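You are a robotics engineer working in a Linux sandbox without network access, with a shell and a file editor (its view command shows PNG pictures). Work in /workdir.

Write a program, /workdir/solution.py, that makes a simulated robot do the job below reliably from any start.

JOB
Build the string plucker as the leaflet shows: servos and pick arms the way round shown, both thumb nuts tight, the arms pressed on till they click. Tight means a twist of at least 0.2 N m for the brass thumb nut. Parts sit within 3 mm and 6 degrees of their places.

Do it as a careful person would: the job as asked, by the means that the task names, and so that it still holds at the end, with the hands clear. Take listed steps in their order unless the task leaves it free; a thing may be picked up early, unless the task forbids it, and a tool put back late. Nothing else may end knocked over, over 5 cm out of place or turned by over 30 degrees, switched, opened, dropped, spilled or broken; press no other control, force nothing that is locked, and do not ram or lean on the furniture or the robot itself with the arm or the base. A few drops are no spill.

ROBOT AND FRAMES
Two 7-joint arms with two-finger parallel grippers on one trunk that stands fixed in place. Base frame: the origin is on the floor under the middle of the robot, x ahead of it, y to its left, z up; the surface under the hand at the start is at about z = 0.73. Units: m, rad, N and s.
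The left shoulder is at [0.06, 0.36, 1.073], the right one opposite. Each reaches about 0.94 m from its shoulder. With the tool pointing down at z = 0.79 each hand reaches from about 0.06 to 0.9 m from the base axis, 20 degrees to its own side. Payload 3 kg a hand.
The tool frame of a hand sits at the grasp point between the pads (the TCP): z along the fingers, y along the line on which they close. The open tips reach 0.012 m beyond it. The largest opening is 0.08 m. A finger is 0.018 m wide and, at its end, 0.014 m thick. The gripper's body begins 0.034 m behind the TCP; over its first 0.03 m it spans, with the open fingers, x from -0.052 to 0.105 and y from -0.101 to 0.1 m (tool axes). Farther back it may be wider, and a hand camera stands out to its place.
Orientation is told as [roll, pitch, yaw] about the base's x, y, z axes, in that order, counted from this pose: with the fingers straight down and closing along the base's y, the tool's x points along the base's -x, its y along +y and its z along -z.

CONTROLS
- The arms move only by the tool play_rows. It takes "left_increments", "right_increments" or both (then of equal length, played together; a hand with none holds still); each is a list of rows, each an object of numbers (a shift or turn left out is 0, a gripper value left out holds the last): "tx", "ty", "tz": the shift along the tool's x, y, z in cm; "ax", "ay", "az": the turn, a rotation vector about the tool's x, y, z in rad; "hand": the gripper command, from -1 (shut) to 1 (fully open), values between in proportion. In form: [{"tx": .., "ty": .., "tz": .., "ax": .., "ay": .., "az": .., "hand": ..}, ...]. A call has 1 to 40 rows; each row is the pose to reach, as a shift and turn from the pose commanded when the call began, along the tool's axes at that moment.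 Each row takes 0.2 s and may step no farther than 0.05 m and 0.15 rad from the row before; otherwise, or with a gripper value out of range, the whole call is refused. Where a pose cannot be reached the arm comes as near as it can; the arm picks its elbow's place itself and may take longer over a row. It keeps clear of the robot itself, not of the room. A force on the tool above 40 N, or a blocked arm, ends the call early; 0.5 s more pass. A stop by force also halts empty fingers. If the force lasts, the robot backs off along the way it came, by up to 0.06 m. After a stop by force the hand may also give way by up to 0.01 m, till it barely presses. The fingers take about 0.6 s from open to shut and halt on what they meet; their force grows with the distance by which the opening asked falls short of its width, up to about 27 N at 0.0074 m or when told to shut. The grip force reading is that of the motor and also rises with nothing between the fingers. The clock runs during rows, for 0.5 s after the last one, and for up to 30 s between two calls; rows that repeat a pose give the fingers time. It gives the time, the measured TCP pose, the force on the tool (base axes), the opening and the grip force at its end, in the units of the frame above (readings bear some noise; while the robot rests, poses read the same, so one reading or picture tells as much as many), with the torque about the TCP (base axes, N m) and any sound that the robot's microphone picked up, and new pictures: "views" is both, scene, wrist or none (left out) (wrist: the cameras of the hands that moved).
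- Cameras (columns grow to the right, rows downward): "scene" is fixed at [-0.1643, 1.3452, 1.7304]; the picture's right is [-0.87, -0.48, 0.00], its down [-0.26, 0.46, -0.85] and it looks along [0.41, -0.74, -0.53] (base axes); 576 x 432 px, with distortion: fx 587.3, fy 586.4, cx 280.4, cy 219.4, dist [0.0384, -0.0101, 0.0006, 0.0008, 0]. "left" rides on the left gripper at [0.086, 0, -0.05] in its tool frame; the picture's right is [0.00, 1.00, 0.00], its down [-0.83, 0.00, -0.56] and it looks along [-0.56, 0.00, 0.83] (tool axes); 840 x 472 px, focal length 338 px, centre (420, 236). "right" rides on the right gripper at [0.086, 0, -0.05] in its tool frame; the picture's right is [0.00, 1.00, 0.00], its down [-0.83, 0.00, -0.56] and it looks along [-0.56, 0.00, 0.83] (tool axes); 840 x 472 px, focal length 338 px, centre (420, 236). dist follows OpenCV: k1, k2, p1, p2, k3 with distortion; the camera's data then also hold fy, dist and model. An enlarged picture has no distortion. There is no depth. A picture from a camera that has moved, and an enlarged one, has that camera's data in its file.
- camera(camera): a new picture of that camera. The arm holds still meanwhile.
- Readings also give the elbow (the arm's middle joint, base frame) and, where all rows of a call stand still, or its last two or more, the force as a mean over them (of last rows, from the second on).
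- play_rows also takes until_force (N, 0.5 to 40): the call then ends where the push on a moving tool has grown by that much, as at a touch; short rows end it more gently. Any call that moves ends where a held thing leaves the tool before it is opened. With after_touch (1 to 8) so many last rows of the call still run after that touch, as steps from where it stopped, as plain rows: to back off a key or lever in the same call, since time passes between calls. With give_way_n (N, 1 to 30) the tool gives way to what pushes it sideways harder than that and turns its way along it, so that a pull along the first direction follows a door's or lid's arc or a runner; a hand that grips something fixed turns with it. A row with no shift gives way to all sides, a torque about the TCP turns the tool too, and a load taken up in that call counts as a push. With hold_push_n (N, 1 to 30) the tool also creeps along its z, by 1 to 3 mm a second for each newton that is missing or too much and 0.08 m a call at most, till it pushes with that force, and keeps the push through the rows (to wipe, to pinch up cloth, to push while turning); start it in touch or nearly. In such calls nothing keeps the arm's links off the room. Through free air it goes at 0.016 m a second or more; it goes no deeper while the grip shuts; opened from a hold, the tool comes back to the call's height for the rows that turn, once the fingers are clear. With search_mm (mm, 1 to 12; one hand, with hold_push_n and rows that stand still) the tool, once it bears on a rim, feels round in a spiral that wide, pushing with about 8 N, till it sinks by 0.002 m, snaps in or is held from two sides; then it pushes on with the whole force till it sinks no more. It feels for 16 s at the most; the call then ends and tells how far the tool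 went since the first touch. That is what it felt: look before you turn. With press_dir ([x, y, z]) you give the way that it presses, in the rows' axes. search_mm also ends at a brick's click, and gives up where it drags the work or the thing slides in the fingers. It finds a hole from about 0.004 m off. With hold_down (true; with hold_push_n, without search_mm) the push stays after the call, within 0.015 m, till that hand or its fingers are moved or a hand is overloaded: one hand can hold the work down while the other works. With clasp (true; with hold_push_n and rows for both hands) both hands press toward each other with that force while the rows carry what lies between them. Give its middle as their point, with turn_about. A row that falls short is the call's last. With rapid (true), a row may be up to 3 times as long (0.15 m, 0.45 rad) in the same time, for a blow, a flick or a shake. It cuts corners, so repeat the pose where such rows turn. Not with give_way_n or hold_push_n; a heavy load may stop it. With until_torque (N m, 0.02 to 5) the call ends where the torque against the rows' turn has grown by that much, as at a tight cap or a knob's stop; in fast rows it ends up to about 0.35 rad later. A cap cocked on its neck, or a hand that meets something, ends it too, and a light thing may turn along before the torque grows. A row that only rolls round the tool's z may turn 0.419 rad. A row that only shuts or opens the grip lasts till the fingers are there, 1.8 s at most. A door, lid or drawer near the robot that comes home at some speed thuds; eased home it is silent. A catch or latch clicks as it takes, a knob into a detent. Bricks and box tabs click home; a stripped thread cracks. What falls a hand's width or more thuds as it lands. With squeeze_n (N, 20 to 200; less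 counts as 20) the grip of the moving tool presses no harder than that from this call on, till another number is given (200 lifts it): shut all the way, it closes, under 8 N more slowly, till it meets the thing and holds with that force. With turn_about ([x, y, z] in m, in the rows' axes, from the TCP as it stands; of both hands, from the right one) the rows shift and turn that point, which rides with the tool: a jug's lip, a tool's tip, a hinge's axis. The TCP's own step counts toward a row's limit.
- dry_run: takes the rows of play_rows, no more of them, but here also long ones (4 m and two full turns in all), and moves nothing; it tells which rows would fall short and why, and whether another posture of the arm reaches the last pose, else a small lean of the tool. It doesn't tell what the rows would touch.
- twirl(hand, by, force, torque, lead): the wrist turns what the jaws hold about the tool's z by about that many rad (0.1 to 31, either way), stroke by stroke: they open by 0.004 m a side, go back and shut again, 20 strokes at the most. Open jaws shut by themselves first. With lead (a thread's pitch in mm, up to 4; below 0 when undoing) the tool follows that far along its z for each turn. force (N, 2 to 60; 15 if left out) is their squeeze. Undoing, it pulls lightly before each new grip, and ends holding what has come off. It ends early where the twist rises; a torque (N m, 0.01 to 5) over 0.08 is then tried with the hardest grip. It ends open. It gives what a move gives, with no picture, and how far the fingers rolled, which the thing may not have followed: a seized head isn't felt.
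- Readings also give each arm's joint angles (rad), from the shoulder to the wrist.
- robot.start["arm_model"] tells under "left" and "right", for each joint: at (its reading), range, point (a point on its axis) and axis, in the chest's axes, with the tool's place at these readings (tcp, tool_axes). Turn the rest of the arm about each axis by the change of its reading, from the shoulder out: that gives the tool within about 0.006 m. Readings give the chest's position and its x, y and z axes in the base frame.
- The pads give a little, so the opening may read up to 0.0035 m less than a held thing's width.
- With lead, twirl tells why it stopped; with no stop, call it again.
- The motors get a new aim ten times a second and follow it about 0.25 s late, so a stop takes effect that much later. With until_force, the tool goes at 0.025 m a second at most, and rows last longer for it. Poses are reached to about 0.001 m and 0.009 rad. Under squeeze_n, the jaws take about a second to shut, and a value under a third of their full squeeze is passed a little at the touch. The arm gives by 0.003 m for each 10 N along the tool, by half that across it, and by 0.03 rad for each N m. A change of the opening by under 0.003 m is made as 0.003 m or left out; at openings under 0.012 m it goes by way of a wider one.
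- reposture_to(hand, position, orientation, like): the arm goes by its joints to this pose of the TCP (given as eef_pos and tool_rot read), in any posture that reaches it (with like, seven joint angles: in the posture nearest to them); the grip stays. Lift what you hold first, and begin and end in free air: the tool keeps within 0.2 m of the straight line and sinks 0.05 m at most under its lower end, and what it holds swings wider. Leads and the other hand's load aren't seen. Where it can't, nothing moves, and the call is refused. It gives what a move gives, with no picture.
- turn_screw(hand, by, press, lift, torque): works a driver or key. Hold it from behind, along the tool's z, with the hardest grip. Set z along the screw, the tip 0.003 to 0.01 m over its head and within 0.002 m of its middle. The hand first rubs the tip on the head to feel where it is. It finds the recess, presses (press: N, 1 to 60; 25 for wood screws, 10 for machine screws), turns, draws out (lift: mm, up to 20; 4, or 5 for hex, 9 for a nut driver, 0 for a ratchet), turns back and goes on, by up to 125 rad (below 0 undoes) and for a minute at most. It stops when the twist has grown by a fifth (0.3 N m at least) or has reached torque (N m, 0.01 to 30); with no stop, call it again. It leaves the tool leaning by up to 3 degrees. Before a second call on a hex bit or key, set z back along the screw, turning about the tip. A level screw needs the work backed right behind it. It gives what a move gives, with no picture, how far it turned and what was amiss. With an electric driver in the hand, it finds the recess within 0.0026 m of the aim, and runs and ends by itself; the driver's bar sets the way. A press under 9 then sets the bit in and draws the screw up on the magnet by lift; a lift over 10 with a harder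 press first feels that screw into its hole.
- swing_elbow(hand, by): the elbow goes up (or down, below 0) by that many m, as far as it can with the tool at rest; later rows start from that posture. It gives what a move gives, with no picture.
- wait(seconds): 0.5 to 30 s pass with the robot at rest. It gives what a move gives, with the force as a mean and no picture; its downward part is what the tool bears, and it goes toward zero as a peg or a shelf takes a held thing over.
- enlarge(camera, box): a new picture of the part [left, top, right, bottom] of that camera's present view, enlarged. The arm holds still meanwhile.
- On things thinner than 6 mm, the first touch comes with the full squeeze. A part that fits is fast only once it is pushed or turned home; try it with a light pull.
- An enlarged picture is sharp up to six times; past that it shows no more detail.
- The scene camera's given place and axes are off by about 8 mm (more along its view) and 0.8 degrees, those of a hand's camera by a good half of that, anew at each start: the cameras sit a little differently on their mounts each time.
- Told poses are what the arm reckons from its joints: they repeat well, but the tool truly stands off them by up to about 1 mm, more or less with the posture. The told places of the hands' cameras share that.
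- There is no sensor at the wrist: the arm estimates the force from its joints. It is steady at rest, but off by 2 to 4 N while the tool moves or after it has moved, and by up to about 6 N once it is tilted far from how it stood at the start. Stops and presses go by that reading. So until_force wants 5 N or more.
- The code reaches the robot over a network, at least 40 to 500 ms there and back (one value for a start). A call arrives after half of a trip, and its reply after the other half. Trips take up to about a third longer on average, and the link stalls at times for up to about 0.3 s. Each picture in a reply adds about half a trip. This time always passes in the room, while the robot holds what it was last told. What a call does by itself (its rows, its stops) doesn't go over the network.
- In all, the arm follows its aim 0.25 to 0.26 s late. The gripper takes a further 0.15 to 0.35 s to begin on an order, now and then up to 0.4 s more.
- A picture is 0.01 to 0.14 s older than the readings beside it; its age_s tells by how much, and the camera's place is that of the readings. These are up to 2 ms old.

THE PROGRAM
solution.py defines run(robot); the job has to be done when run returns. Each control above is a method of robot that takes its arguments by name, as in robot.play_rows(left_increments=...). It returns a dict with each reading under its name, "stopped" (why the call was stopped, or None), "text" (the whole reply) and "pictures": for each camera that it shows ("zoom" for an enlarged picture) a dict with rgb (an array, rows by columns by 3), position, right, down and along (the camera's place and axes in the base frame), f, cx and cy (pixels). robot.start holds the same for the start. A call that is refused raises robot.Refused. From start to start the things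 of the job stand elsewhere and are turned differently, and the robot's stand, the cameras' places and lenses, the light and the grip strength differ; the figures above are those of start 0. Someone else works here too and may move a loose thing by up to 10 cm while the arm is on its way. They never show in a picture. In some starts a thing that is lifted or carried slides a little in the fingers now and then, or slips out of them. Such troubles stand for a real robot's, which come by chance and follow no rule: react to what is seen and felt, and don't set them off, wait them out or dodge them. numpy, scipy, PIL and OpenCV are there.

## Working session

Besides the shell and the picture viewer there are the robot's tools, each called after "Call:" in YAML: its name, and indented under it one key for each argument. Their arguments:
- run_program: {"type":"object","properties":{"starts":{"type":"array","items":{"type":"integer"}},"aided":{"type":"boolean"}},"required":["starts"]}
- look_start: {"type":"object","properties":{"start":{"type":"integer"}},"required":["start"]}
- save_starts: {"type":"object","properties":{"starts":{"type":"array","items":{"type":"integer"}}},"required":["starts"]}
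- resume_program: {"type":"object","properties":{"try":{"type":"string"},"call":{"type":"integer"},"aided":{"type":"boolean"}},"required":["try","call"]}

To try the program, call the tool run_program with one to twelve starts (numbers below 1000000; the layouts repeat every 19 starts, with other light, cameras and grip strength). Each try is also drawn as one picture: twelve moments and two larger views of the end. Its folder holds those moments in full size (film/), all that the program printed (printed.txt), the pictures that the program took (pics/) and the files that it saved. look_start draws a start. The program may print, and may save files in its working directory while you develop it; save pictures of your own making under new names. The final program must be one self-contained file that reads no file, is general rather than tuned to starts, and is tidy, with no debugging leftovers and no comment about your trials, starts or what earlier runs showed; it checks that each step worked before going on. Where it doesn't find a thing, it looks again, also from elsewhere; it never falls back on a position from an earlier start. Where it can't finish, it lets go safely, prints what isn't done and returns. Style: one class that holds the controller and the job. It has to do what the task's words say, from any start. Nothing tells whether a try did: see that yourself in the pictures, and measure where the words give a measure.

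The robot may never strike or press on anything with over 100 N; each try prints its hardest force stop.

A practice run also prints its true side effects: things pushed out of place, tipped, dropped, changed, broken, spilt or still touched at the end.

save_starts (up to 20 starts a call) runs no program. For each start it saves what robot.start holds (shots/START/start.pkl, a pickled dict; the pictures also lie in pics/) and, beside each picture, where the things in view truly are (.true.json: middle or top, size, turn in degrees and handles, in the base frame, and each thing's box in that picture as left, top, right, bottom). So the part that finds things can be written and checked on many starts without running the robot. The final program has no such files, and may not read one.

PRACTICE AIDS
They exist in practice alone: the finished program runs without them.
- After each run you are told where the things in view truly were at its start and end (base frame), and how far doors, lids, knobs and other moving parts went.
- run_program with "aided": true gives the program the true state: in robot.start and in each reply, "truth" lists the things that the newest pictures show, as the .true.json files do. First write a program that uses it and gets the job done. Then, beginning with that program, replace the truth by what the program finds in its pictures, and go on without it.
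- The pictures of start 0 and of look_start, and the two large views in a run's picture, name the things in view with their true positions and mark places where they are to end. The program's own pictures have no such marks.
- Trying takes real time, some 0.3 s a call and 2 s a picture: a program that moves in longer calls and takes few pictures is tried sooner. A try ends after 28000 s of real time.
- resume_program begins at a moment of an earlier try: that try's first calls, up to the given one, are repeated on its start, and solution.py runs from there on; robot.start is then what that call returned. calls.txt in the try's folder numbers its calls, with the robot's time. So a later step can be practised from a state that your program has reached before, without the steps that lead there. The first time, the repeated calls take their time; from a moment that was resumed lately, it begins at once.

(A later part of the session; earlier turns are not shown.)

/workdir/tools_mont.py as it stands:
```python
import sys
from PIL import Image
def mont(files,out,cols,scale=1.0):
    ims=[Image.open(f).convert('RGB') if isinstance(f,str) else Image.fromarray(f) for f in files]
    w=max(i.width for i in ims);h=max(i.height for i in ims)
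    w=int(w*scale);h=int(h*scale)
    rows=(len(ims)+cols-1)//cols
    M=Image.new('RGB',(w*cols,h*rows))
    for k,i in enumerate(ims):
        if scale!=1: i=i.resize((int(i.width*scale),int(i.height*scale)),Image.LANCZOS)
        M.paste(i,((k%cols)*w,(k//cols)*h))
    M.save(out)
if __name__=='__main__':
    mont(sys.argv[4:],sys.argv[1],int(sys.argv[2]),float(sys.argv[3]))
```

```bash
cd /workdir && cat p2.py p3.py
```

```text
# ---------------------------------------------------------------- the robot's shape and reach

DOWN = np.diag([-1.0, 1.0, -1.0, 1.0])
CAMERA = shift(86.2, 0, -50.4) @ turn(y=-np.arcsin(0.562)) @ turn(z=np.pi / 2)
UPPER_ARM, FOREARM, FOREARM_BEND, WRIST_OFFSET, HAND_LENGTH = 326.6, 392.8, 0.21, 88.0, 207.0
# Edges of the +y fingertip that the hand's camera sees; y counts from the pad's face.
TIP_EDGES = np.array([[(-8.7, 2, -5.2), (-8.7, 7.5, -5.2)], [(8.7, 2, -5.15), (8.7, 8, -5.15)],
                      [(8.7, 9.45, -4), (8.7, 9.45, 8)], [(8.2, 2.5, 10.45), (8.2, 13, 10.45)],
                      [(8.7, 14.35, -4), (8.7, 14.35, 8)]])


def tool_pose(x, y, z, yaw=0.0, tilt=0.0):
    """Fingers down; a positive tilt leans the hand away from its camera's side."""
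    return shift(x, y, z) @ turn(z=yaw) @ turn(y=tilt) @ DOWN


def shoulder(hand):
    return np.array([60.0, 360.0 * HANDS[hand], 1073.0])


def lean_and_yaw(hand, tool):
    """The tool's lean as a rotation vector, its yaw within the wrist's range, and how far that is from mid-range."""
    axis = np.cross(-UP, tool[:3, 2])
    lean = unit(axis) * np.arctan2(norm(axis), -tool[2, 2])
    level = turn(*-lean) @ tool @ DOWN
    outward = tool[:3, 3] - HAND_LENGTH * tool[:3, 2] - shoulder(hand)
    middle = np.arctan2(outward[1], outward[0]) - HANDS[hand] * np.pi / 4
    twist = wrap(np.arctan2(level[1, 0], level[0, 0]) - middle)
    return lean, middle + twist, twist


def strain(hand, tool):
    """How near the arm comes to its limits at this pose: 0 at ease, infinite beyond them."""
    wrist = tool[:3, 3] - HAND_LENGTH * tool[:3, 2] - shoulder(hand)
    wrist -= WRIST_OFFSET * unit(wrist - tool[:3, 2] * (wrist @ tool[:3, 2]))
    span, twist = norm(wrist), abs(lean_and_yaw(hand, tool)[2])
    spare, beyond = UPPER_ARM + FOREARM - span, -HANDS[hand] * tool[1, 3]
    if spare < 2 or span < 230 or twist > 2.7 or beyond > 230:
        return np.inf
    outward = unit(wrist * [1, 1, 0])
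    forearm = (np.arccos(-wrist[2] / span) - FOREARM_BEND
               - np.arccos((FOREARM**2 + span**2 - UPPER_ARM**2) / (2 * FOREARM * span)))
    bend = forearm - np.arctan2(tool[:3, 2] @ outward, -tool[2, 2]) - 0.4 * abs(tool[:3, 2] @ np.cross(UP, outward))
    if bend < 0.1:
        return np.inf
    return max(0, 1 - spare / 40) ** 2 * 4 + max(0, twist - 2.1) * 3 + max(0, beyond) / 150


def between(hand, start, end, step=45.0, swing=0.13):
    """Poses from start to end that ease in and out; the wrist turns the way round that its range allows."""
    first, last = (np.r_[pose[:3, 3], np.hstack(lean_and_yaw(hand, pose)[:2])] for pose in (start, end))
    way = last - first
    count = int(1.3 * max(norm(way[:3]) / step, norm(way[3:]) / swing)) + 1
    shares = np.arange(1, count + 1) / count
    states = first + np.outer(shares - 0.25 * np.sin(2 * np.pi * shares) / (2 * np.pi), way)
    return [from_vector(state[:6]) @ turn(z=state[6]) @ DOWN for state in states]


def hand_boxes(opening):
    """Low and high corners, in the tool's axes, of boxes that enclose the hand; the two fingertips come first."""
    finger = np.array([[(-9, 0, -6), (9, 14.2, 12)], [(-10.5, 6, -15), (10.5, 21, -6)],
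                       [(-11.5, 9, -34), (11.5, 27, -15)]]) + [0, opening / 2, 0]
    fingers = [np.sort(box * [1, side, 1], axis=0) for box in finger for side in (1, -1)]
    return np.array(fingers + [[(-20, -102, -100), (20, 102, -34)], [(-52, -18, -80), (-20, 18, -42)],
                               [(72, -14, -68), (92, 14, -35)], [(20, -14, -80), (105, 14, -48)],
                               [(-65, -95, -280), (65, 95, -95)]])


def clearance(tool, boxes, cloud):
    """The least distance, up to 25 mm, from the boxes to the cloud's points."""
    local = carry(inv(tool), cloud)
    local = local[((local > boxes[:, 0].min(0) - 25) & (local < boxes[:, 1].max(0) + 25)).all(1)]
    gaps = np.maximum(np.maximum(boxes[:, :1] - local, local - boxes[:, 1:]), 0)
    return np.sqrt((gaps**2).sum(2).min(initial=25.0**2))


def lowest(tool, boxes):
    return tool[2, 3] + (boxes * tool[2, :3]).min(1).sum(1).min()


def grasps(yaws, width, tips, x=0.0, backs=(0,), drop=None, cost=0.0):
    """Tool poses in a part's axes, with the fingertips at that height and the jaws closing on that width.

    backs are shifts toward the side that the hand leans to; drop, for grasps that a part can be mounted with,
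    is how far over its seat the fingers have to let it go.
    """
    found = []
    for yaw, back, tilt in product(np.radians(yaws), backs, (0, 0.2, -0.2, 0.35, -0.4, 0.45, 0.55, -0.6, 0.65, 0.8)):
        height = tips + 3 + 9 * np.cos(tilt) + 5.7 * abs(np.sin(tilt))
        pose = shift(x) @ turn(z=yaw) @ tool_pose(2 * np.sin(tilt) - back * np.sign(tilt), 0, height, 0, tilt)
        if abs(tilt) > 0.3 or not back:
            found.append(SimpleNamespace(pose=pose, width=width, tilt=tilt, drop=drop,
                                         cost=cost + 4 * abs(tilt) + 1.5 * back / max(*backs, 1)))
    return found


GRASPS = {"servo": grasps((90, 270), 32, 20.3, drop=0) + grasps((0, 180), 16, 18, backs=(0, 6)),
          "plate": (grasps((90, 270), 74, 5, backs=(0, 7, 14), drop=8.5)
                    + [grasp for x in (-33, 33) for grasp in grasps((90, 270), 8, 5, x, (0, 7, 14), 11.5, 2)
                       + grasps((0, 180), 48, 5, x, drop=0, cost=3)]),
          "nut": grasps(range(0, 360, 20), 26, 6, drop=0)}
GRASPS["green"] = GRASPS["orange"] = (grasps((0, 180), 14, 2.5, backs=(0, 2), drop=0)
                                      + grasps((90, 270), 38, 1.5, 12, (0, 2), cost=1)
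                                      + grasps((25, 50, 130, 155, 205, 230, 310, 335), 14, 7, cost=1))

# Where the parts belong, in the frame's axes and in the leaflet's order.
SEATS = [("servo", shift(x, y, -15.8)) for x, y in POCKETS] + [("plate", shift(z=2.7))]
SEATS += [("nut", shift(x, 0, 6.2)) for x in STUDS]
SEATS += [("green" if index < 3 else "orange", shift(x + 8, y, 17.2)) for index, (x, y) in enumerate(POCKETS)]
# How far above its seat a part first meets the assembly.
ENTRY = {"servo": 16.0, "plate": 19.5, "nut": 14.5, "green": 5.0, "orange": 5.0}


class Plucker:
    """The controller and the job."""

    # Hand, then x, y, z, yaw and tilt of the tool: two rounds of places to look at the table from.
    VIEWPOINTS = ([("left", 550, 240, 1030, 0, 0.45), ("left", 720, 240, 1030, 0, 0.3),
                   ("left", 620, 0, 1050, 0, 0.35), ("right", 660, 0, 1030, 0, -0.3),
                   ("right", 720, -240, 1030, 0, 0.3), ("right", 550, -240, 1030, 0, 0.45)],
                  [("right", 600, -380, 1000, -0.3, 0.35), ("right", 750, -350, 1000, 0, 0.1),
                   ("right", 740, -110, 1000, 0, 0.15), ("right", 540, -90, 1000, 0.2, 0.4),
                   ("left", 540, 90, 1000, -0.2, 0.4), ("left", 740, 110, 1000, 0, 0.15),
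                   ("left", 750, 350, 1000, 0, 0.1), ("left", 600, 380, 1000, 0.3, 0.35)])

    def __init__(self, robot):
        self.robot = robot
        self.reply = robot.start
        self.bias = {hand: np.zeros(6) for hand in HANDS}
        self.mount = {hand: CAMERA for hand in HANDS}
        self.white = {}
        self.frame = None
        self.leaflet = None
        self.loose = []
        self.built = []
        self.held = None

    # ------------------------------------------------------------ moving

    def tool(self, hand):
        """The tool's pose; its readings are brought into line with the place that its camera reports."""
        pose = np.eye(4)
        pose[:3, :3] = Rotation.from_euler("xyz", self.reply[f"{hand}_tool_rot"]).as_matrix()
        place = 1000 * np.array(self.reply[f"{hand}_eef_pos"])
        return shift(*place) @ from_vector(self.bias[hand]) @ pose @ DOWN

    def opening(self, hand):
        return 1000 * self.reply[f"{hand}_opening"]

    def play(self, hand, rows, **options):
        """Plays the rows and tells whether they ran to their end."""
        self.reply = self.robot.play_rows(**{f"{hand}_increments": rows}, **options)
        return not self.reply["stopped"] and "out of reach" not in self.reply["text"]

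    def follow(self, hand, poses, opening=None, **options):
        for first in range(0, len(poses), 40):
            back = inv(self.tool(hand))
            steps = [to_vector(back @ pose) / [10, 10, 10, 1, 1, 1] for pose in poses[first:first + 40]]
            rows = [dict(zip(("tx", "ty", "tz", "ax", "ay", "az"), step.tolist())) for step in steps]
            if opening is not None:
                rows[-1 if len(rows) < 4 else -4]["hand"] = min(opening / 40 - 1, 1.0)
            if not self.play(hand, rows, **options):
                return False
        return True

    def move(self, hand, target, step=20.0, **options):
        return self.follow(hand, between(hand, self.tool(hand), target, step), **options)

    def settle(self, hand, target, within=0.4, lever=40.0, tries=3):
        """Repeats a move until the tool is there; lever is the length that its turn is weighed with."""
        for _ in range(tries):
            miss = to_vector(inv(self.tool(hand)) @ target)
            if max(norm(miss[:3]), lever * norm(miss[3:])) < within:
                return
            self.move(hand, target)

    def grip(self, hand, opening):
        self.play(hand, [{"hand": min(opening / 40 - 1, 1.0)}] * 2)

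    def bodies(self, without=None):
        """All that is known to stand on the table, as (kind, pose)."""
        bodies = [(part.kind, part.pose) for part in self.loose if part is not without]
        if self.leaflet is not None:
            bodies.append(("leaflet", self.leaflet))
        return bodies + (self.assembly() if self.frame is not None else [])

    def assembly(self):
        return [("frame", self.frame)] + [(kind, self.frame @ seat) for kind, seat in self.built]

    def obstacles(self, without=None):
        clouds = [carry(pose, MODELS[kind].cloud) for kind, pose in self.bodies(without)]
        return np.concatenate(clouds + [np.empty((0, 3))])

    def go(self, hand, target, opening=None):
        """Goes up, across and down, as high as it takes for the hand and its load to clear everything."""
        start, cloud = self.tool(hand), self.obstacles()
        boxes = hand_boxes(max(self.opening(hand), opening or 0))
        boxes[0, 0, 1] = boxes[1, 0, 1]
        if self.held and self.held.hand == hand:
            load = carry(self.held.pose, MODELS[self.held.kind].cloud)
            boxes = np.r_[boxes, [[load.min(0), load.max(0)]]]
        for height in np.arange(min(start[2, 3], target[2, 3], 1050), 1070, 12):
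            rise, fall = (shift(z=max(0, height - pose[2, 3])) @ pose for pose in (start, target))
            if all(clearance(pose, boxes, cloud) > 12 and lowest(pose, boxes) > TABLE + 15
                   for pose in between(hand, rise, fall, 20.0)):
                break
        legs = [(start, rise, 20.0), (rise, fall, 35.0 if self.held else 45.0), (fall, target, 20.0)]
        poses = [pose for a, b, step in legs if not np.allclose(a, b) for pose in between(hand, a, b, step) + [b]]
        if not self.follow(hand, poses, opening):
            raise RuntimeError(f"the {hand} hand was held up: {self.reply['stopped'] or 'out of reach'}")

    def park(self, hand):
        target = tool_pose(380, 430 * HANDS[hand], 1020)
        if norm((self.tool(hand) - target)[:3, 3]) > 20:
            self.go(hand, target)

    def travel(self, hand, target, opening=None):
        self.park("left" if hand == "right" else "right")
        self.go(hand, target, opening)

    # ------------------------------------------------------------ seeing

    def make_view(self, hand, picture):
        told = shift(*1000 * np.array(picture["position"]))
        told[:3, :3] = Rotation.from_matrix(np.c_[picture["right"], picture["down"], picture["along"]]).as_matrix()
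        tool = told @ inv(CAMERA)
        self.bias[hand] = np.zeros(6)
        read = self.tool(hand)
        self.bias[hand] = np.r_[tool[:3, 3] - read[:3, 3], to_vector(tool @ inv(read))[3:]]
        image = cv2.GaussianBlur(np.asarray(picture["rgb"], np.float32), (0, 0), 0.7)
        if hand not in self.white:
            pixels = image[::4, ::4].reshape(-1, 3) + 3
            self.white[hand] = np.median(pixels / pixels.mean(1, keepdims=True), axis=0)
        fingers = [("finger", tool @ side @ shift(y=self.opening(hand) / 2)) for side in headings(2)]
        return SimpleNamespace(hand=hand, tool=tool, pose=tool @ self.mount[hand], focal=picture["f"], image=image,
                               centre=np.array([picture["cx"], picture["cy"]]) - 0.5, white=self.white[hand],
                               fingers=fingers, opening=self.opening(hand), maps={})

    def look(self, hand):
        self.play(hand, [{}], views="wrist")
        return self.make_view(hand, self.reply["pictures"][hand])

    def look_closer(self, hand, point, zoom):
        self.play(hand, [{}])
        picture = self.robot.start["pictures"][hand]
        whole = SimpleNamespace(pose=self.tool(hand) @ self.mount[hand], focal=picture["f"],
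                                centre=np.array([picture["cx"], picture["cy"]]))
        size = np.array(np.shape(picture["rgb"])[1::-1])
        half = size / zoom / 2
        centre = np.clip(project(whole, point), half, size - half)
        box = [int(edge) for edge in np.r_[centre - half, centre + half]]
        return self.make_view(hand, self.robot.enlarge(camera=hand, box=box)["pictures"]["zoom"])

    def viewpoints(self, hand, point, height=130.0):
        """Tool poses that have the point in the middle of the picture, the easiest first."""
        cloud, found = self.obstacles(), []
        for heading, back in product(headings(12), (20, 70, 140, 220)):
            tool = shift(*point) @ heading @ tool_pose(-back, 0, height + back / 3, 0, -max(0, back - 70) / 500)
            cost = strain(hand, tool) + back / 50 + abs(to_vector(heading)[5]) / 4
            if cost < np.inf and clearance(tool, hand_boxes(80), cloud) > 20:
                found.append((cost, tool))
        return sorted(found, key=lambda entry: entry[0])
```

```bash
cd /workdir && cat p4.py p5.py
```

```text
    def remount(self, hand, correction, views):
        self.mount[hand] = correction @ self.mount[hand]
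        for view in views:
            view.pose = view.tool @ self.mount[view.hand]

    def find_fingertips(self, hand, views, leeway):
        """Corrects where the camera sits on the hand, so that it sees the fingertips where they are."""
        own = [SimpleNamespace(**{**vars(view), "pose": self.mount[hand]}) for view in views if view.hand == hand][-3:]
        shares = np.linspace(0, 1, 9)[:, None, None]
        points = (TIP_EDGES[:, 0] * (1 - shares) + TIP_EDGES[:, 1] * shares).reshape(-1, 3)
        directions = np.tile(unit(TIP_EDGES[:, 1] - TIP_EDGES[:, 0]), (2 * len(shares), 1))

        def fit(guess):
            def edges_of(view, motion):
                tip, pose = points + [0, view.opening / 2, 0], motion @ guess
                return carry(pose, np.r_[tip, tip * [1, -1, 1]]), directions @ pose[:3, :3].T

            motion, score, _ = fit_edges(own, edges_of, guess, [4, 4, 4, 1e-4, 1e-4, 0.006], 3)
            return score, motion @ guess

        guesses = [shift(*CAMERA[:3, :3] @ np.multiply(steps, (4, 4, 9))) for steps in product(leeway, repeat=3)]
        self.remount(hand, inv(max(map(fit, guesses), key=lambda result: result[0])[1]), views)

    def level_camera(self, hand, views):
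        """Corrects how the camera is turned on the hand, so that it sees the frame lie level."""
        errors, used = [], []
        for _, tool in self.viewpoints(hand, self.frame[:3, 3]):
            if len(errors) < 2 and len(used) < 4 and all(tool[:3, 0] @ other < 0.7 for other in used):
                used.append(tool[:3, 0])
                self.travel(hand, tool)
                views.append(self.look(hand))
                score, pose = self.search_assembly(views[-1], [np.eye(4)], 15, 0.02)
                if score > 0.65:
                    errors.append(np.cross(pose[:3, 2], UP) @ tool[:3, :3])
        if errors:
            self.remount(hand, turn(*np.mean(errors, axis=0)), views)
            self.find_fingertips(hand, views, [0])
            self.track_assembly([views[-1]])

    def search_assembly(self, view, motions, reach, tilt=0.004):
        """The frame's best pose near those that the motions give, after its score."""
        bare = SimpleNamespace(**{**vars(view), "fingers": []})
        best = (0.0, self.frame)
        for share, motion in match_edges(bare, self.assembly(), motions, reach, 22)[:4]:
            for width in (6, 2):
                bodies = [(kind, motion @ pose) for kind, pose in self.assembly()]
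                step, score, _ = fit_bodies([view], bodies, self.load(view), motion @ self.frame,
                                            [9, 9, 3, tilt, tilt, 0.1], width)
                motion = step @ motion
            if share > 0.3 and score > best[0]:
                best = (score, motion @ self.frame)
        return best

    def track_assembly(self, views):
        """Fits the frame anew where it is thought to be, and tells whether it is still there."""
        level = shift(*self.frame[:3, 3]) @ turn(z=np.arctan2(self.frame[1, 0], self.frame[0, 0]))
        bodies = [(kind, level @ inv(self.frame) @ pose) for kind, pose in self.assembly()]
        fits = [fit_bodies(views, bodies, self.load(views[0]), level, [4, 4, 1.5, 0.003, 0.003, 0.04], reach)[:2]
                for reach in (2, 5)]
        motion, score = max(fits, key=lambda fit: fit[1])
        if score > 0.6:
            self.frame = motion @ level
        return score > 0.6

    def find_frame(self, views):
        known, best = self.frame, (0.68, self.frame)
        for view in views:
            middle = meet_plane(view, view.centre, (TABLE + BLOCK) * UP)
            if middle[0] < 900 and best[0] < 0.85:
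                self.frame = shift(*middle)
                turns = [self.frame @ heading @ inv(self.frame) for heading in headings(90)]
                best = max(best, self.search_assembly(view, turns, 200), key=lambda result: result[0])
        self.frame = best[1]
        return self.frame is not known

    def find_leaflet(self, views):
        guesses = [shift(900, 0, TABLE) @ turn(z=yaw) for yaw in np.linspace(-0.2, 0.2, 21)]
        best = 0.2
        for view in views:
            if meet_plane(view, view.centre, TABLE * UP)[0] > 700:
                bare = SimpleNamespace(**{**vars(view), "fingers": []})
                share, pose = match_edges(bare, [("leaflet", np.eye(4))], guesses, 250, 18)[0]
                motion, score, _ = fit_bodies([view], [("leaflet", pose)], [], pose, [9, 9, 1, 0.005, 0.005, 0.1], 6)
                if score > 0.6 and share * score > best:
                    best, self.leaflet = share * score, motion @ pose
        return self.leaflet is not None

    def neighbours(self, view, point):
        """The bodies that may hide something at that point from the view."""
        ray = point + unit(view.pose[:3, 3] - point) * np.array([[20], [45]])
        return [(kind, pose) for kind, pose in self.bodies()
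                if norm(carry(pose, MODELS[kind].middle) - point) > 16
                and norm(carry(pose, MODELS[kind].cloud[::8])[:, None] - ray, axis=2).min() < 30] + self.load(view)

    def identify(self, view, kind, spot):
        """The part of this kind that shows at the spot, or None."""
        model = MODELS[kind]
        guesses = [shift(*spot) @ heading @ shift(*-model.middle)
                   for heading in headings({"nut": 1, "plate": 60}.get(kind, 24))]
        colours, pose = match_colours(view, kind, guesses, 70 if kind == "plate" else 25)[0]
        if colours < 0.25:
            return None
        middle = shift(*carry(pose, model.middle))
        blockers = self.neighbours(view, middle[:3, 3])
        yaws = {"nut": 0, "plate": 0.025}.get(kind, 0.1) * np.arange(-2, 3)
        guesses = [middle @ turn(z=yaw) @ inv(middle) @ pose for yaw in set(yaws)]
        pose = match_colours(view, kind, guesses, 12, UP, blockers)[0][1]
        spread = [3, 3, 0.6, 0.003, 0.003, 1e-4 if kind == "nut" else 0.15]
        motion, edges, _ = fit_bodies([view], [(kind, pose)], blockers, middle, spread, 2.5 * model.pitch + 1)
        colours = match_colours(view, kind, [motion @ pose], 2, UP, blockers)[0][0]
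        if colours < 0.35 or edges < 0.3:
            return None
        return SimpleNamespace(kind=kind, pose=motion @ pose, score=(colours + edges) / 2, view=view, misses=0)

    def note_parts(self, view):
        """Brings the list of loose parts up to date with what the view shows."""
        fixed = self.bodies()[len(self.loose):] + self.load(view)
        eye, seen = view.pose[:3, 3], []
        for kind in KEY_COLOURS:
            middle, apart = MODELS[kind].middle, 70 if kind == "plate" else 15
            taken = [carry(pose, middle) for other, pose in fixed if other == kind]
            for spot in colour_spots(view, kind, TABLE + middle[2]) if self.wanted(kind) else []:
                if (not 250 < spot[0] < 1020 or abs(spot[1]) > 620 or hidden(view, spot[None], fixed)[0]
                        or any(norm(np.cross(unit(spot - eye), place - eye)) < apart + 5 for place in taken)):
                    continue
                new = self.identify(view, kind, spot)
                if new:
                    taken.append(carry(new.pose, middle))
                    part = next((old for old in self.loose
                                 if old.kind == kind and norm(carry(old.pose, middle) - taken[-1]) < apart), new)
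                    if part is new:
                        self.loose.append(new)
                    elif new.score > min(part.score, 0.7):
                        part.pose, part.score, part.view = new.pose, new.score, view
                    seen.append(id(part))
        self.loose = [part for part in self.loose if id(part) in seen or not self.is_gone(view, part)]

    def is_gone(self, view, part):
        """Whether the part's place is in plain sight and shows nothing of its colour."""
        points = carry(part.pose, MODELS[part.kind].cloud[::max(1, len(MODELS[part.kind].cloud) // 150)])
        if not in_picture(view, points).all() or hidden(view, points, self.bodies(part) + self.load(view)).mean() > 0.1:
            return False
        columns, rows = project(view, points).astype(int).T
        return (norm(points[0] - view.pose[:3, 3]) < 300
                and colour_map(view, KEY_COLOURS[part.kind])[rows, columns].mean() < 0.02)

    def wanted(self, kind):
        return sum(other == kind for other, _ in SEATS) - sum(other == kind for other, _ in self.built)

    def survey(self, viewpoints):
        views = []
        for hand, *place in viewpoints:
            self.travel(hand, tool_pose(*place), 80)
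            views.append(self.look(hand))
        return views

    def get_bearings(self):
        """Calibrates the hands' cameras and finds the frame, the leaflet and the loose parts."""
        views = []
        for viewpoints in self.VIEWPOINTS:
            fresh = self.survey(viewpoints)
            views += fresh
            for hand in HANDS:
                self.find_fingertips(hand, views, [-1, 0, 1])
            if self.find_leaflet(fresh) & (self.frame is not None or self.find_frame(fresh)):
                break
        if self.frame is None:
            raise RuntimeError("the frame is nowhere to be seen")
        for hand in reversed(HANDS):
            self.level_camera(hand, views)
        for view in views:
            self.note_parts(view)

    def load(self, view):
        return [(self.held.kind, view.tool @ self.held.pose)] if self.held and self.held.hand == view.hand else []

    def track_load(self, view):
        """Finds how the held part sits in the fingers now."""
        (kind, pose), = self.load(view)
        pads = view.tool @ shift(z=7)
        guesses = [pads @ turn(y=tilt) @ inv(pads) @ pose for tilt in np.linspace(-0.6, 0.6, 13)]
        guesses = [pose] + [guess for _, guess in match_colours(view, kind, guesses, 10, view.tool[:3, 0], [])[:2]]
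        spread = [1.5, 0.7, 1.5, 0.015, 0.05, 1e-4 if kind == "nut" else 0.04]
        fits = [fit_bodies([view], [(kind, guess)], self.assembly(), pads, spread, 2.5) for guess in guesses]
        best = int(np.argmax([fit[1] for fit in fits] - np.array([0, 0.04, 0.04])))
        if fits[best][1] < 0.45:
            raise RuntimeError(f"the {kind} part does not sit in the fingers as it should")
        self.held.pose = inv(view.tool) @ fits[best][0] @ guesses[best]

    # ------------------------------------------------------------ planning

    def effort(self, hand, grasp, pose, cloud, gap):
        """What speaks against holding a part at this pose so, with the jaws wider by gap; infinite if impossible."""
        tool = pose @ grasp.pose
        cost = strain(hand, tool)
        if cost == np.inf:
            return cost
        boxes = hand_boxes(min(grasp.width + gap, 80))
        room = min(clearance(tool, boxes[:6], cloud), clearance(tool, boxes[6:], cloud) - 2,
                   lowest(tool, boxes[6:]) - TABLE - 3)
        return cost + grasp.cost + 6 / (room + 1) if room > 0.8 else np.inf

    def seat_efforts(self, kind, seat, cloud):
        """For each hand and grasp that can mount a part there: (effort, the seat as it is to be turned)."""
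        efforts = {}
        for hand, (index, grasp) in product(HANDS, enumerate(GRASPS[kind])):
            if grasp.drop is not None and abs(grasp.tilt) <= {"nut": 0, "plate": 0.8}.get(kind, 0.4):
                seats = [seat @ heading for heading in headings(6 if kind == "nut" else 1)]
                options = [(self.effort(hand, grasp, self.frame @ shift(z=grasp.drop) @ turned, cloud, 3), turned)
                           for turned in seats]
                efforts[hand, index] = min(options, key=lambda option: option[0])
        return {key: option for key, option in efforts.items() if option[0] < np.inf}

    def pick_efforts(self, kind, pose, cloud, keys=None):
        keys = product(HANDS, range(len(GRASPS[kind]))) if keys is None else keys
        efforts = {(hand, index): self.effort(hand, GRASPS[kind][index], pose, cloud, 11) for hand, index in keys}
        return {key: effort for key, effort in efforts.items() if effort < np.inf}

    def free_spots(self, kind, cloud, near):
        """Places on the bare table with room for such a part and the fingers, the handiest first."""
        grid = np.array(list(product(np.arange(400.0, 800, 20), np.arange(-320.0, 321, 20))))
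        room = KDTree(cloud[:, :2]).query(grid)[0] - (150 if kind == "plate" else 40)
        costs = norm(grid - near[:2], axis=1) - 6 * np.minimum(room, 30)
        spots = []
        for index in np.argsort(costs):
            if room[index] > 0 and all(norm(grid[index] - spot) > 70 for spot in spots):
                spots.append(grid[index])
        return spots[:8]

    def plan(self, parts, seat):
        """The easiest way to get one of the parts to its seat: straight there, or else by way of a free spot."""
        kind, plans = parts[0].kind, []
        for by_spot in (False, True):
            for part in parts:
                cloud = self.obstacles(part)
                seats, picks = self.seat_efforts(kind, seat, cloud), self.pick_efforts(kind, part.pose, cloud)
                if by_spot:
                    ways = self.ways_by_spot(part, picks, seats, cloud, carry(self.frame, seat[:3, 3]))
                else:
                    ways = [(picks[key] + seats[key][0], key, seats[key][1], None) for key in picks if key in seats]
                plans += [SimpleNamespace(cost=cost + 5 * part.misses, part=part, hand=hand, grasp=GRASPS[kind][index],
                                          seat=turned, spot=spot) for cost, (hand, index), turned, spot in ways]
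                if by_spot and ways:
                    break
            if any(plan.cost < 9 for plan in plans):
                break
        return min(plans, key=lambda plan: plan.cost, default=None)

    def ways_by_spot(self, part, picks, seats, cloud, goal):
        ways = []
        for place in self.free_spots(part.kind, cloud, np.array([560, (part.pose[1, 3] + goal[1]) / 4])):
            for heading in headings(1 if part.kind == "nut" else 8):
                spot = shift(*place, TABLE) @ heading @ shift(-MODELS[part.kind].middle[0])
                onward = [effort + seats[key][0]
                          for key, effort in self.pick_efforts(part.kind, spot, cloud, seats).items()]
                if onward:
                    drops = self.pick_efforts(part.kind, spot, cloud, sorted(picks, key=picks.get)[:8])
                    ways += [(4 + max(picks[key] + effort, min(onward)) + effort / 10, key, None, spot)
                             for key, effort in drops.items()]
            if any(way[0] < 8 for way in ways):
                break
        return ways

    # ------------------------------------------------------------ handling

    def choose(self, kind, seat):
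        """A plan for the next part of this kind; it looks over the table again if it knows of none."""
        for viewpoints in (*self.VIEWPOINTS, None):
            parts = [part for part in self.loose if part.kind == kind and part.misses < 3]
            parts = sorted(parts, key=lambda part: 0.1 * part.misses - part.score)[:self.wanted(kind)]
            parts = [part for part in parts if part.score > min(0.65, parts[0].score - 0.01)]
            plan = self.plan(parts, seat) if parts else None
            if plan and (plan.part.score > 0.6 or viewpoints is None):
                return plan
            for view in self.survey(viewpoints or []):
                self.note_parts(view)
        raise RuntimeError(f"no {kind} part is within reach")

    def pick(self, plan):
        """Looks at the part from close by and picks it up; False if things are no longer as planned."""
        hand, part, grasp = plan.hand, plan.part, plan.grasp
        planned, opening = part.pose, grasp.width + 10
        self.travel(hand, shift(z=40) @ planned @ grasp.pose, opening)
        view = self.look(hand)
        part.score = min(part.score, 0.5)
        self.note_parts(view)
        if part.view is not view or part.score < 0.62:
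            part.misses += 1
            return False
        moved = to_vector(inv(planned) @ part.pose)
        if (norm(moved[:3]) > 12 or norm(moved[3:]) > 0.3
                or self.effort(hand, grasp, part.pose, self.obstacles(part), 10) == np.inf):
            return False
        target = part.pose @ grasp.pose
        self.move(hand, shift(z=24) @ target)
        self.settle(hand, shift(z=24) @ target, 1.0)
        if not self.move(hand, target, until_force=8):
            raise RuntimeError(f"the fingers did not get down to the {part.kind} part")
        self.settle(hand, target, 0.7, tries=2)
        self.grip(hand, 0)
        if not -3.5 < self.opening(hand) - grasp.width < 1.5:
            part.misses += 1
            self.grip(hand, opening + 4)
            raise RuntimeError(f"the fingers did not get hold of the {part.kind} part")
        pose = inv(self.tool(hand)) @ part.pose
        centred = shift(y=-(pose @ grasp.pose)[1, 3]) @ pose
        self.held = SimpleNamespace(hand=hand, kind=part.kind, pose=centred, grasp=grasp)
        self.loose = [other for other in self.loose if other is not part]
        self.rise(hand, 20)
        self.check_hold()
        return True

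    def rise(self, hand, height):
        self.move(hand, shift(z=height) @ self.tool(hand), 12.0)

    def check_hold(self):
        if self.opening(self.held.hand) < self.held.grasp.width - 5:
            raise RuntimeError(f"the {self.held.kind} part slipped")

    def release(self, gap):
        """Opens the jaws by gap; the part counts as loose until it is found to sit right."""
        held, self.held = self.held, None
        part = SimpleNamespace(kind=held.kind, pose=self.tool(held.hand) @ held.pose, score=1.0, view=None, misses=0)
        self.loose.append(part)
        self.grip(held.hand, held.grasp.width + gap)
        return part

    def put_down(self, spot):
        hand = self.held.hand
        self.travel(hand, shift(z=45) @ spot @ inv(self.held.pose))
        self.check_hold()
        view = self.look(hand)
        self.track_load(view)
        self.note_parts(view)
        target = spot @ inv(self.held.pose)
        self.move(hand, shift(z=-3) @ target, until_force=6)
        self.release(10)
        self.rise(hand, 30)

    def line_up(self, seat):
        """Brings the held part just over its seat, going by pictures that show both."""
        hand, kind = self.held.hand, self.held.kind

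        def over(height):
            return self.frame @ shift(z=ENTRY[kind] + height) @ seat @ inv(self.held.pose)

        self.travel(hand, over(30 if kind in ("servo", "green", "orange") else 14))
        self.check_hold()
        view = self.look(hand)
        self.track_load(view)
        if not self.track_assembly([view]):
            raise RuntimeError("the frame has moved")
        self.move(hand, over(5), 8.0)
        if kind == "plate":
            view = self.look(hand)
        else:
            view = self.look_closer(hand, carry(self.frame @ seat, ENTRY[kind] * UP), 1.8)
        self.track_load(view)
        if not self.track_assembly([view]):
            raise RuntimeError("the frame has moved")
        self.move(hand, over(3))
        self.settle(hand, over(1.5), 0.3, 140 if kind == "plate" else 20, 4)

    def height_over(self, seat):
        return (inv(self.frame @ seat) @ self.tool(self.held.hand) @ self.held.pose)[2, 3]

    def lower(self, hand, depth, force):
        """Goes straight down until that force is felt, by depth at most."""
        return self.move(hand, shift(z=-depth) @ self.tool(hand), 3.0, until_force=force)

    def feel(self, hand, force, width):
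        self.play(hand, [{}] * 4, hold_push_n=force, search_mm=width, press_dir=(-self.tool(hand)[2, :3]).tolist())
```

```bash
cd /workdir && cat p6.py dev.py off.py build.sh; tail -n 40 runs/010_start0/log.txt | cut -c1-400
```

```text
    # ------------------------------------------------------------ the job

    def seat_servo(self, seat):
        hand = self.held.hand
        self.lower(hand, self.height_over(seat) + 3, 7)
        log('  servo at', self.height_over(seat))
        if self.height_over(seat) > 1.5:
            self.feel(hand, 10, 2)
            log('  felt', self.height_over(seat))
        if self.height_over(seat) > 1.5:
            raise RuntimeError("the servo did not go into its pocket")
        return self.release(8)

    def seat_plate(self, seat):
        hand = self.held.hand
        self.lower(hand, self.height_over(seat) + 3, 7)
        log('  plate at', self.height_over(seat))
        if self.height_over(seat) > 9:
            self.feel(hand, 10, 2)
            log('  felt', self.height_over(seat))
        self.look(hand)
        return self.release(6)

    def seat_nut(self, seat):
        hand = self.held.hand
        self.lower(hand, self.height_over(seat) + 3, 7)
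        log('  nut at', self.height_over(seat))
        self.look(hand)
        for k in range(5):
            self.reply = self.robot.twirl(hand=hand, by=6 if k == 0 else 25, force=15, torque=0.3, lead=1)
            log('  twirl', self.height_over(seat), vec(self.tool(hand) @ DOWN), self.reply['time_s'], self.reply['text'][-420:])
            self.look(hand)
            if self.reply['stopped']:
                break
        return self.release(8)

    def seat_arm(self, seat):
        hand = self.held.hand
        self.lower(hand, self.height_over(seat) + 3, 6)
        log('  arm at', self.height_over(seat))
        self.lower(hand, self.height_over(seat) + 10, 28)
        log('  pressed', self.height_over(seat), self.reply[hand + '_wrist_force'], self.reply['text'][-300:])
        return self.release(3)

    def check_seat(self, hand, part, seat):
        self.rise(hand, 35)
        view = self.look(hand)
        self.loose = [other for other in self.loose if other is not part]
        others = self.assembly()
        self.built.append((part.kind, seat))
        self.track_assembly([view])
        pose = self.frame @ seat
        motion, score, _ = fit_bodies([view], [(part.kind, pose)], others, pose, [1, 1, 3, .05, .05, .1], 3)
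        log('  check', score, vec(inv(pose) @ motion @ pose))

    def mount_part(self, kind, seat):
        for _ in range(8):
            plan = self.choose(kind, seat)
            if not self.pick(plan):
                continue
            if plan.spot is not None:
                self.put_down(plan.spot)
                continue
            self.line_up(plan.seat)
            seating = {"servo": self.seat_servo, "plate": self.seat_plate, "nut": self.seat_nut}.get(kind, self.seat_arm)
            return self.check_seat(plan.hand, seating(plan.seat), seat)
        raise RuntimeError("no luck")

    def build(self):
        self.get_bearings()
        for kind, seat in SEATS:
            self.mount_part(kind, seat)
        for hand in HANDS:
            self.park(hand)


def run(robot):
    Plucker(robot).build()

# ---- development wrapper
import pickle as _pk, time as _time, traceback as _tb
np.set_printoptions(precision=2, suppress=True, linewidth=220)
_log = None
def log(*a):
    global _log
    if _log is None: _log = open('log.txt', 'a')
    print(*[round(float(x), 2) if isinstance(x, (float, np.floating)) else x for x in a], file=_log, flush=True)
def vec(T): return to_vector(T) * [1, 1, 1, 57.3, 57.3, 57.3]
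class _Rec:
    def __init__(s, r): s.r = r; s.start = r.start; s.Refused = r.Refused; s.n = 0
    def __getattr__(s, name):
        def f(**kw):
            out = getattr(s.r, name)(**kw); s.n += 1
            extra = {k: v for k, v in out.items() if not k.startswith(('left_', 'right_', 'chest', 'pic', 'text', 'time', 'stopped', 'truth')) and 'joints allow' not in k}
            if out.get('stopped') or extra: log('   #%d' % s.n, name, str(out.get('stopped'))[:110], extra)
            return out
        return f
def _state(s):
    d = {k: x for k, x in vars(s).items() if k not in ('robot', 'reply')}
    d['loose'] = [SimpleNamespace(**{**vars(p), 'view': None}) for p in s.loose]
    return d
_mv = Plucker.make_view
def _make_view(s, hand, pic):
    v = _mv(s, hand, pic); v.n = s.robot.n
    d = {k: x for k, x in vars(v).items() if k not in ('image', 'maps')}
    d['jpg'] = cv2.imencode('.png', np.asarray(pic['rgb']))[1]
    d['state'] = _state(s)
    d['reply'] = {k: x for k, x in s.reply.items() if k != 'pictures'}
    _pk.dump(d, open('v%03d.pkl' % v.n, 'wb'))
    return v
Plucker.make_view = _make_view

_scores = []
_fb = fit_bodies
def fit_bodies(*a):
    r = _fb(*a); _scores.append(round(float(r[1]), 2)); return r
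def _hook(name, after):
    f = getattr(Plucker, name)
    def g(s, *a, **k):
        del _scores[:]; before = SimpleNamespace(frame=s.frame, held=s.held and s.held.pose, t=_time.process_time())
        try: r = f(s, *a, **k)
        except RuntimeError as e: log('!! #%d' % s.robot.n, name, e, _scores[-4:]); raise
        after(s, before, r, *a); return r
    setattr(Plucker, name, g)
def _p(p): return '%s(%d,%d,%d)%.2f' % (p.kind[0], *vec(p.pose)[[0, 1, 5]], p.score)
_hook('get_bearings', lambda s, b, r: log('bearings cpu', _time.process_time() - b.t, vec(s.frame), s.leaflet is not None and vec(s.leaflet), [vec(m @ inv(CAMERA)) for m in s.mount.values()], *map(_p, s.loose)))
_hook('track_assembly', lambda s, b, r, v: log('  #%d frame' % s.robot.n, _scores, vec(inv(b.frame) @ s.frame)))
_hook('track_load', lambda s, b, r, v: log('  #%d load' % s.robot.n, _scores, vec(s.held.pose @ s.held.grasp.pose), 'op', s.opening(s.held.hand)))
_hook('choose', lambda s, b, r, k, seat: log('#%d t=%d' % (s.robot.n, s.reply['time_s']), len(s.built), _p(r.part), r.hand, 'cost', r.cost, 'w', r.grasp.width, 'tilt', r.grasp.tilt, r.spot is not None and vec(r.spot), 'cpu', _time.process_time()))
_hook('pick', lambda s, b, r, p: log('  #%d pick' % s.robot.n, r, _p(p.part), 'z', p.part.pose[2, 3], r and vec(s.held.pose @ s.held.grasp.pose)))
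_hook('line_up', lambda s, b, r, seat: log('  #%d lined' % s.robot.n, vec(inv(s.frame @ seat) @ s.tool(s.held.hand) @ s.held.pose)))
def run(robot):
    try: Plucker(_Rec(robot)).build()
    except Exception: log(_tb.format_exc()); print('CRASH')
import pickle,json,glob,time,sys,numpy as np
t0=time.time()
exec(''.join(open(f).read() for f in sorted(glob.glob('p[1-9].py'))))
np.set_printoptions(precision=2,suppress=True,linewidth=200)
from tools_mont import mont
A=np.arcsin(.562); MOUNT=np.eye(4); MOUNT[:3,:3]=np.array([[0,1,0],[-np.cos(A),0,-np.sin(A)],[-np.sin(A),0,np.cos(A)]]).T; MOUNT[:3,3]=86.2,0,-50.4
def mkview(c,op=80,k=np.zeros(6)):
    T=np.eye(4); u,s,vt=np.linalg.svd(np.stack([c['right'],c['down'],c['along']],1)); T[:3,:3]=u@vt; T[:3,3]=np.array(c['position'])*1e3
    im=cv2.GaussianBlur(c['rgb'].astype(np.float32),(0,0),0.7); tool=T@inv(MOUNT)
    w=np.median(((im+3)/(im+3).mean(2,keepdims=True))[::4,::4].reshape(-1,3),0)
    return SimpleNamespace(told=T,pose=T@from_vector(k),focal=c['f'],centre=np.array([c['cx'],c['cy']])-.5,image=im,maps={},white=w,holding=False,tool=tool,
        fingers=[('finger',tool@turn(z=a)@shift(y=op/2)) for a in(0,np.pi)])
def truth(n):
    o=[]
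    for t in json.load(open(f'shots/{n%19}/pics/000_scene.true.json'))['things']:
        k={'plucker frame':'frame','clamp plate':'plate','mini servo':'servo','pick arm':'arm','brass thumb nut':'nut'}.get(t['name'])
        if k: o.append((k,shift(t['centre'][0]*1e3,t['centre'][1]*1e3,730)@turn(z=np.radians(t['yaw']))@{'frame':shift(-14,4,25),'plate':shift(-14),'arm':shift(-12)}.get(k,np.eye(4))))
    return o
def sur(n):
    d=glob.glob(f'runs/00[67]_start{n}')[0]
    return [mkview(pickle.load(open(f'{d}/sur_{nm}.pkl','rb'))) for nm in('left0','left1','right0','right1')]
def draw(v,bodies,g=.7,step=None):
    im=(255*(np.clip(v.image,0,255)/255.)**g).astype(np.uint8).copy()
    for b in bodies:
        P,_=outline(v,[b],step or 5*norm(b[1][:3,3]-v.pose[:3,3])/v.focal,bodies)
        for u in project(v,P[in_picture(v,P)]): cv2.circle(im,tuple(int(x) for x in np.round(u*16)),10,(255,0,255),-1,cv2.LINE_AA,4)
    return im[::-1,::-1]
def ldv(f):
    d=pickle.load(open(f,'rb')); v=SimpleNamespace(**d); v.rgb=cv2.imdecode(v.jpg,1); v.image=cv2.GaussianBlur(v.rgb.astype(np.float32),(0,0),0.7); v.maps={}; return v
def restore(v):
    s=Plucker(SimpleNamespace(start=v.reply)); vars(s).update(pickle.loads(pickle.dumps(v.state))); return s
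def vec(T): return to_vector(T)*[1,1,1,57.3,57.3,57.3]
cat p[1-9].py dev.py "$@" > solution.py && python -c "import ast;ast.parse(open('solution.py').read())"
right_wrist_torque: [0.28, 0.3, -0.27]
right_opening: 0.08
right_gripper_force: 0.0
right_joint angles: [-0.335, -0.635, 0.12, 2.803, 0.089, 0.974, -0.297]
right_elbow: [-0.0519, -0.3111, 1.3759]
chest position: [-0.0002, 0.0001, 1.0728]
chest axes: [[1.0, 0.0, 0.0], [0.0, 1.0, 0.0], [0.0, 0.0, 1.0]]
fingers rolled: 15.708
strokes: 6
  #201 frame [0.4, 0.42] [-0.  0.  0.  0. -0.  0.]
  check 0.15 [ 0.64 -0.15 -3.01  1.33  1.94  1.41]
#201 t=651 8 n(668,-273,0)0.88 right cost 1.09 w 26 tilt 0 False cpu 40.67
   #202 play_rows None {'left hand out of reach, approached as far as the arm can': 'row 7 (row 7: joint 2, 7 at its end (1 is at the shoulder); short by 0.017 m and 0.122 rad)'}
!! #202 pick the left hand was held up: out of reach []
Traceback (most recent call last):
  File "solution.py", line 1165, in run
    try: Plucker(_Rec(robot)).build()
         ~~~~~~~~~~~~~~~~~~~~~~~~~~^^
  File "solution.py", line 1104, in build
    self.mount_part(kind, seat)
    ~~~~~~~~~~~~~~~^^^^^^^^^^^^
  File "solution.py", line 1091, in mount_part
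    if not self.pick(plan):
           ~~~~~~~~~^^^^^^
  File "solution.py", line 1153, in g
    try: r = f(s, *a, **k)
             ~^^^^^^^^^^^^
  File "solution.py", line 942, in pick
    self.travel(hand, shift(z=40) @ planned @ grasp.pose, opening)
    ~~~~~~~~~~~^^^^^^^^^^^^^^^^^^^^^^^^^^^^^^^^^^^^^^^^^^^^^^^^^^^
  File "solution.py", line 614, in travel
    self.park("left" if hand == "right" else "right")
    ~~~~~~~~~^^^^^^^^^^^^^^^^^^^^^^^^^^^^^^^^^^^^^^^^
  File "solution.py", line 611, in park
    self.go(hand, target)
    ~~~~~~~^^^^^^^^^^^^^^
  File "solution.py", line 606, in go
    raise RuntimeError(f"the {hand} hand was held up: {self.reply['stopped'] or 'out of reach'}")
RuntimeError: the left hand was held up: out of reach
```

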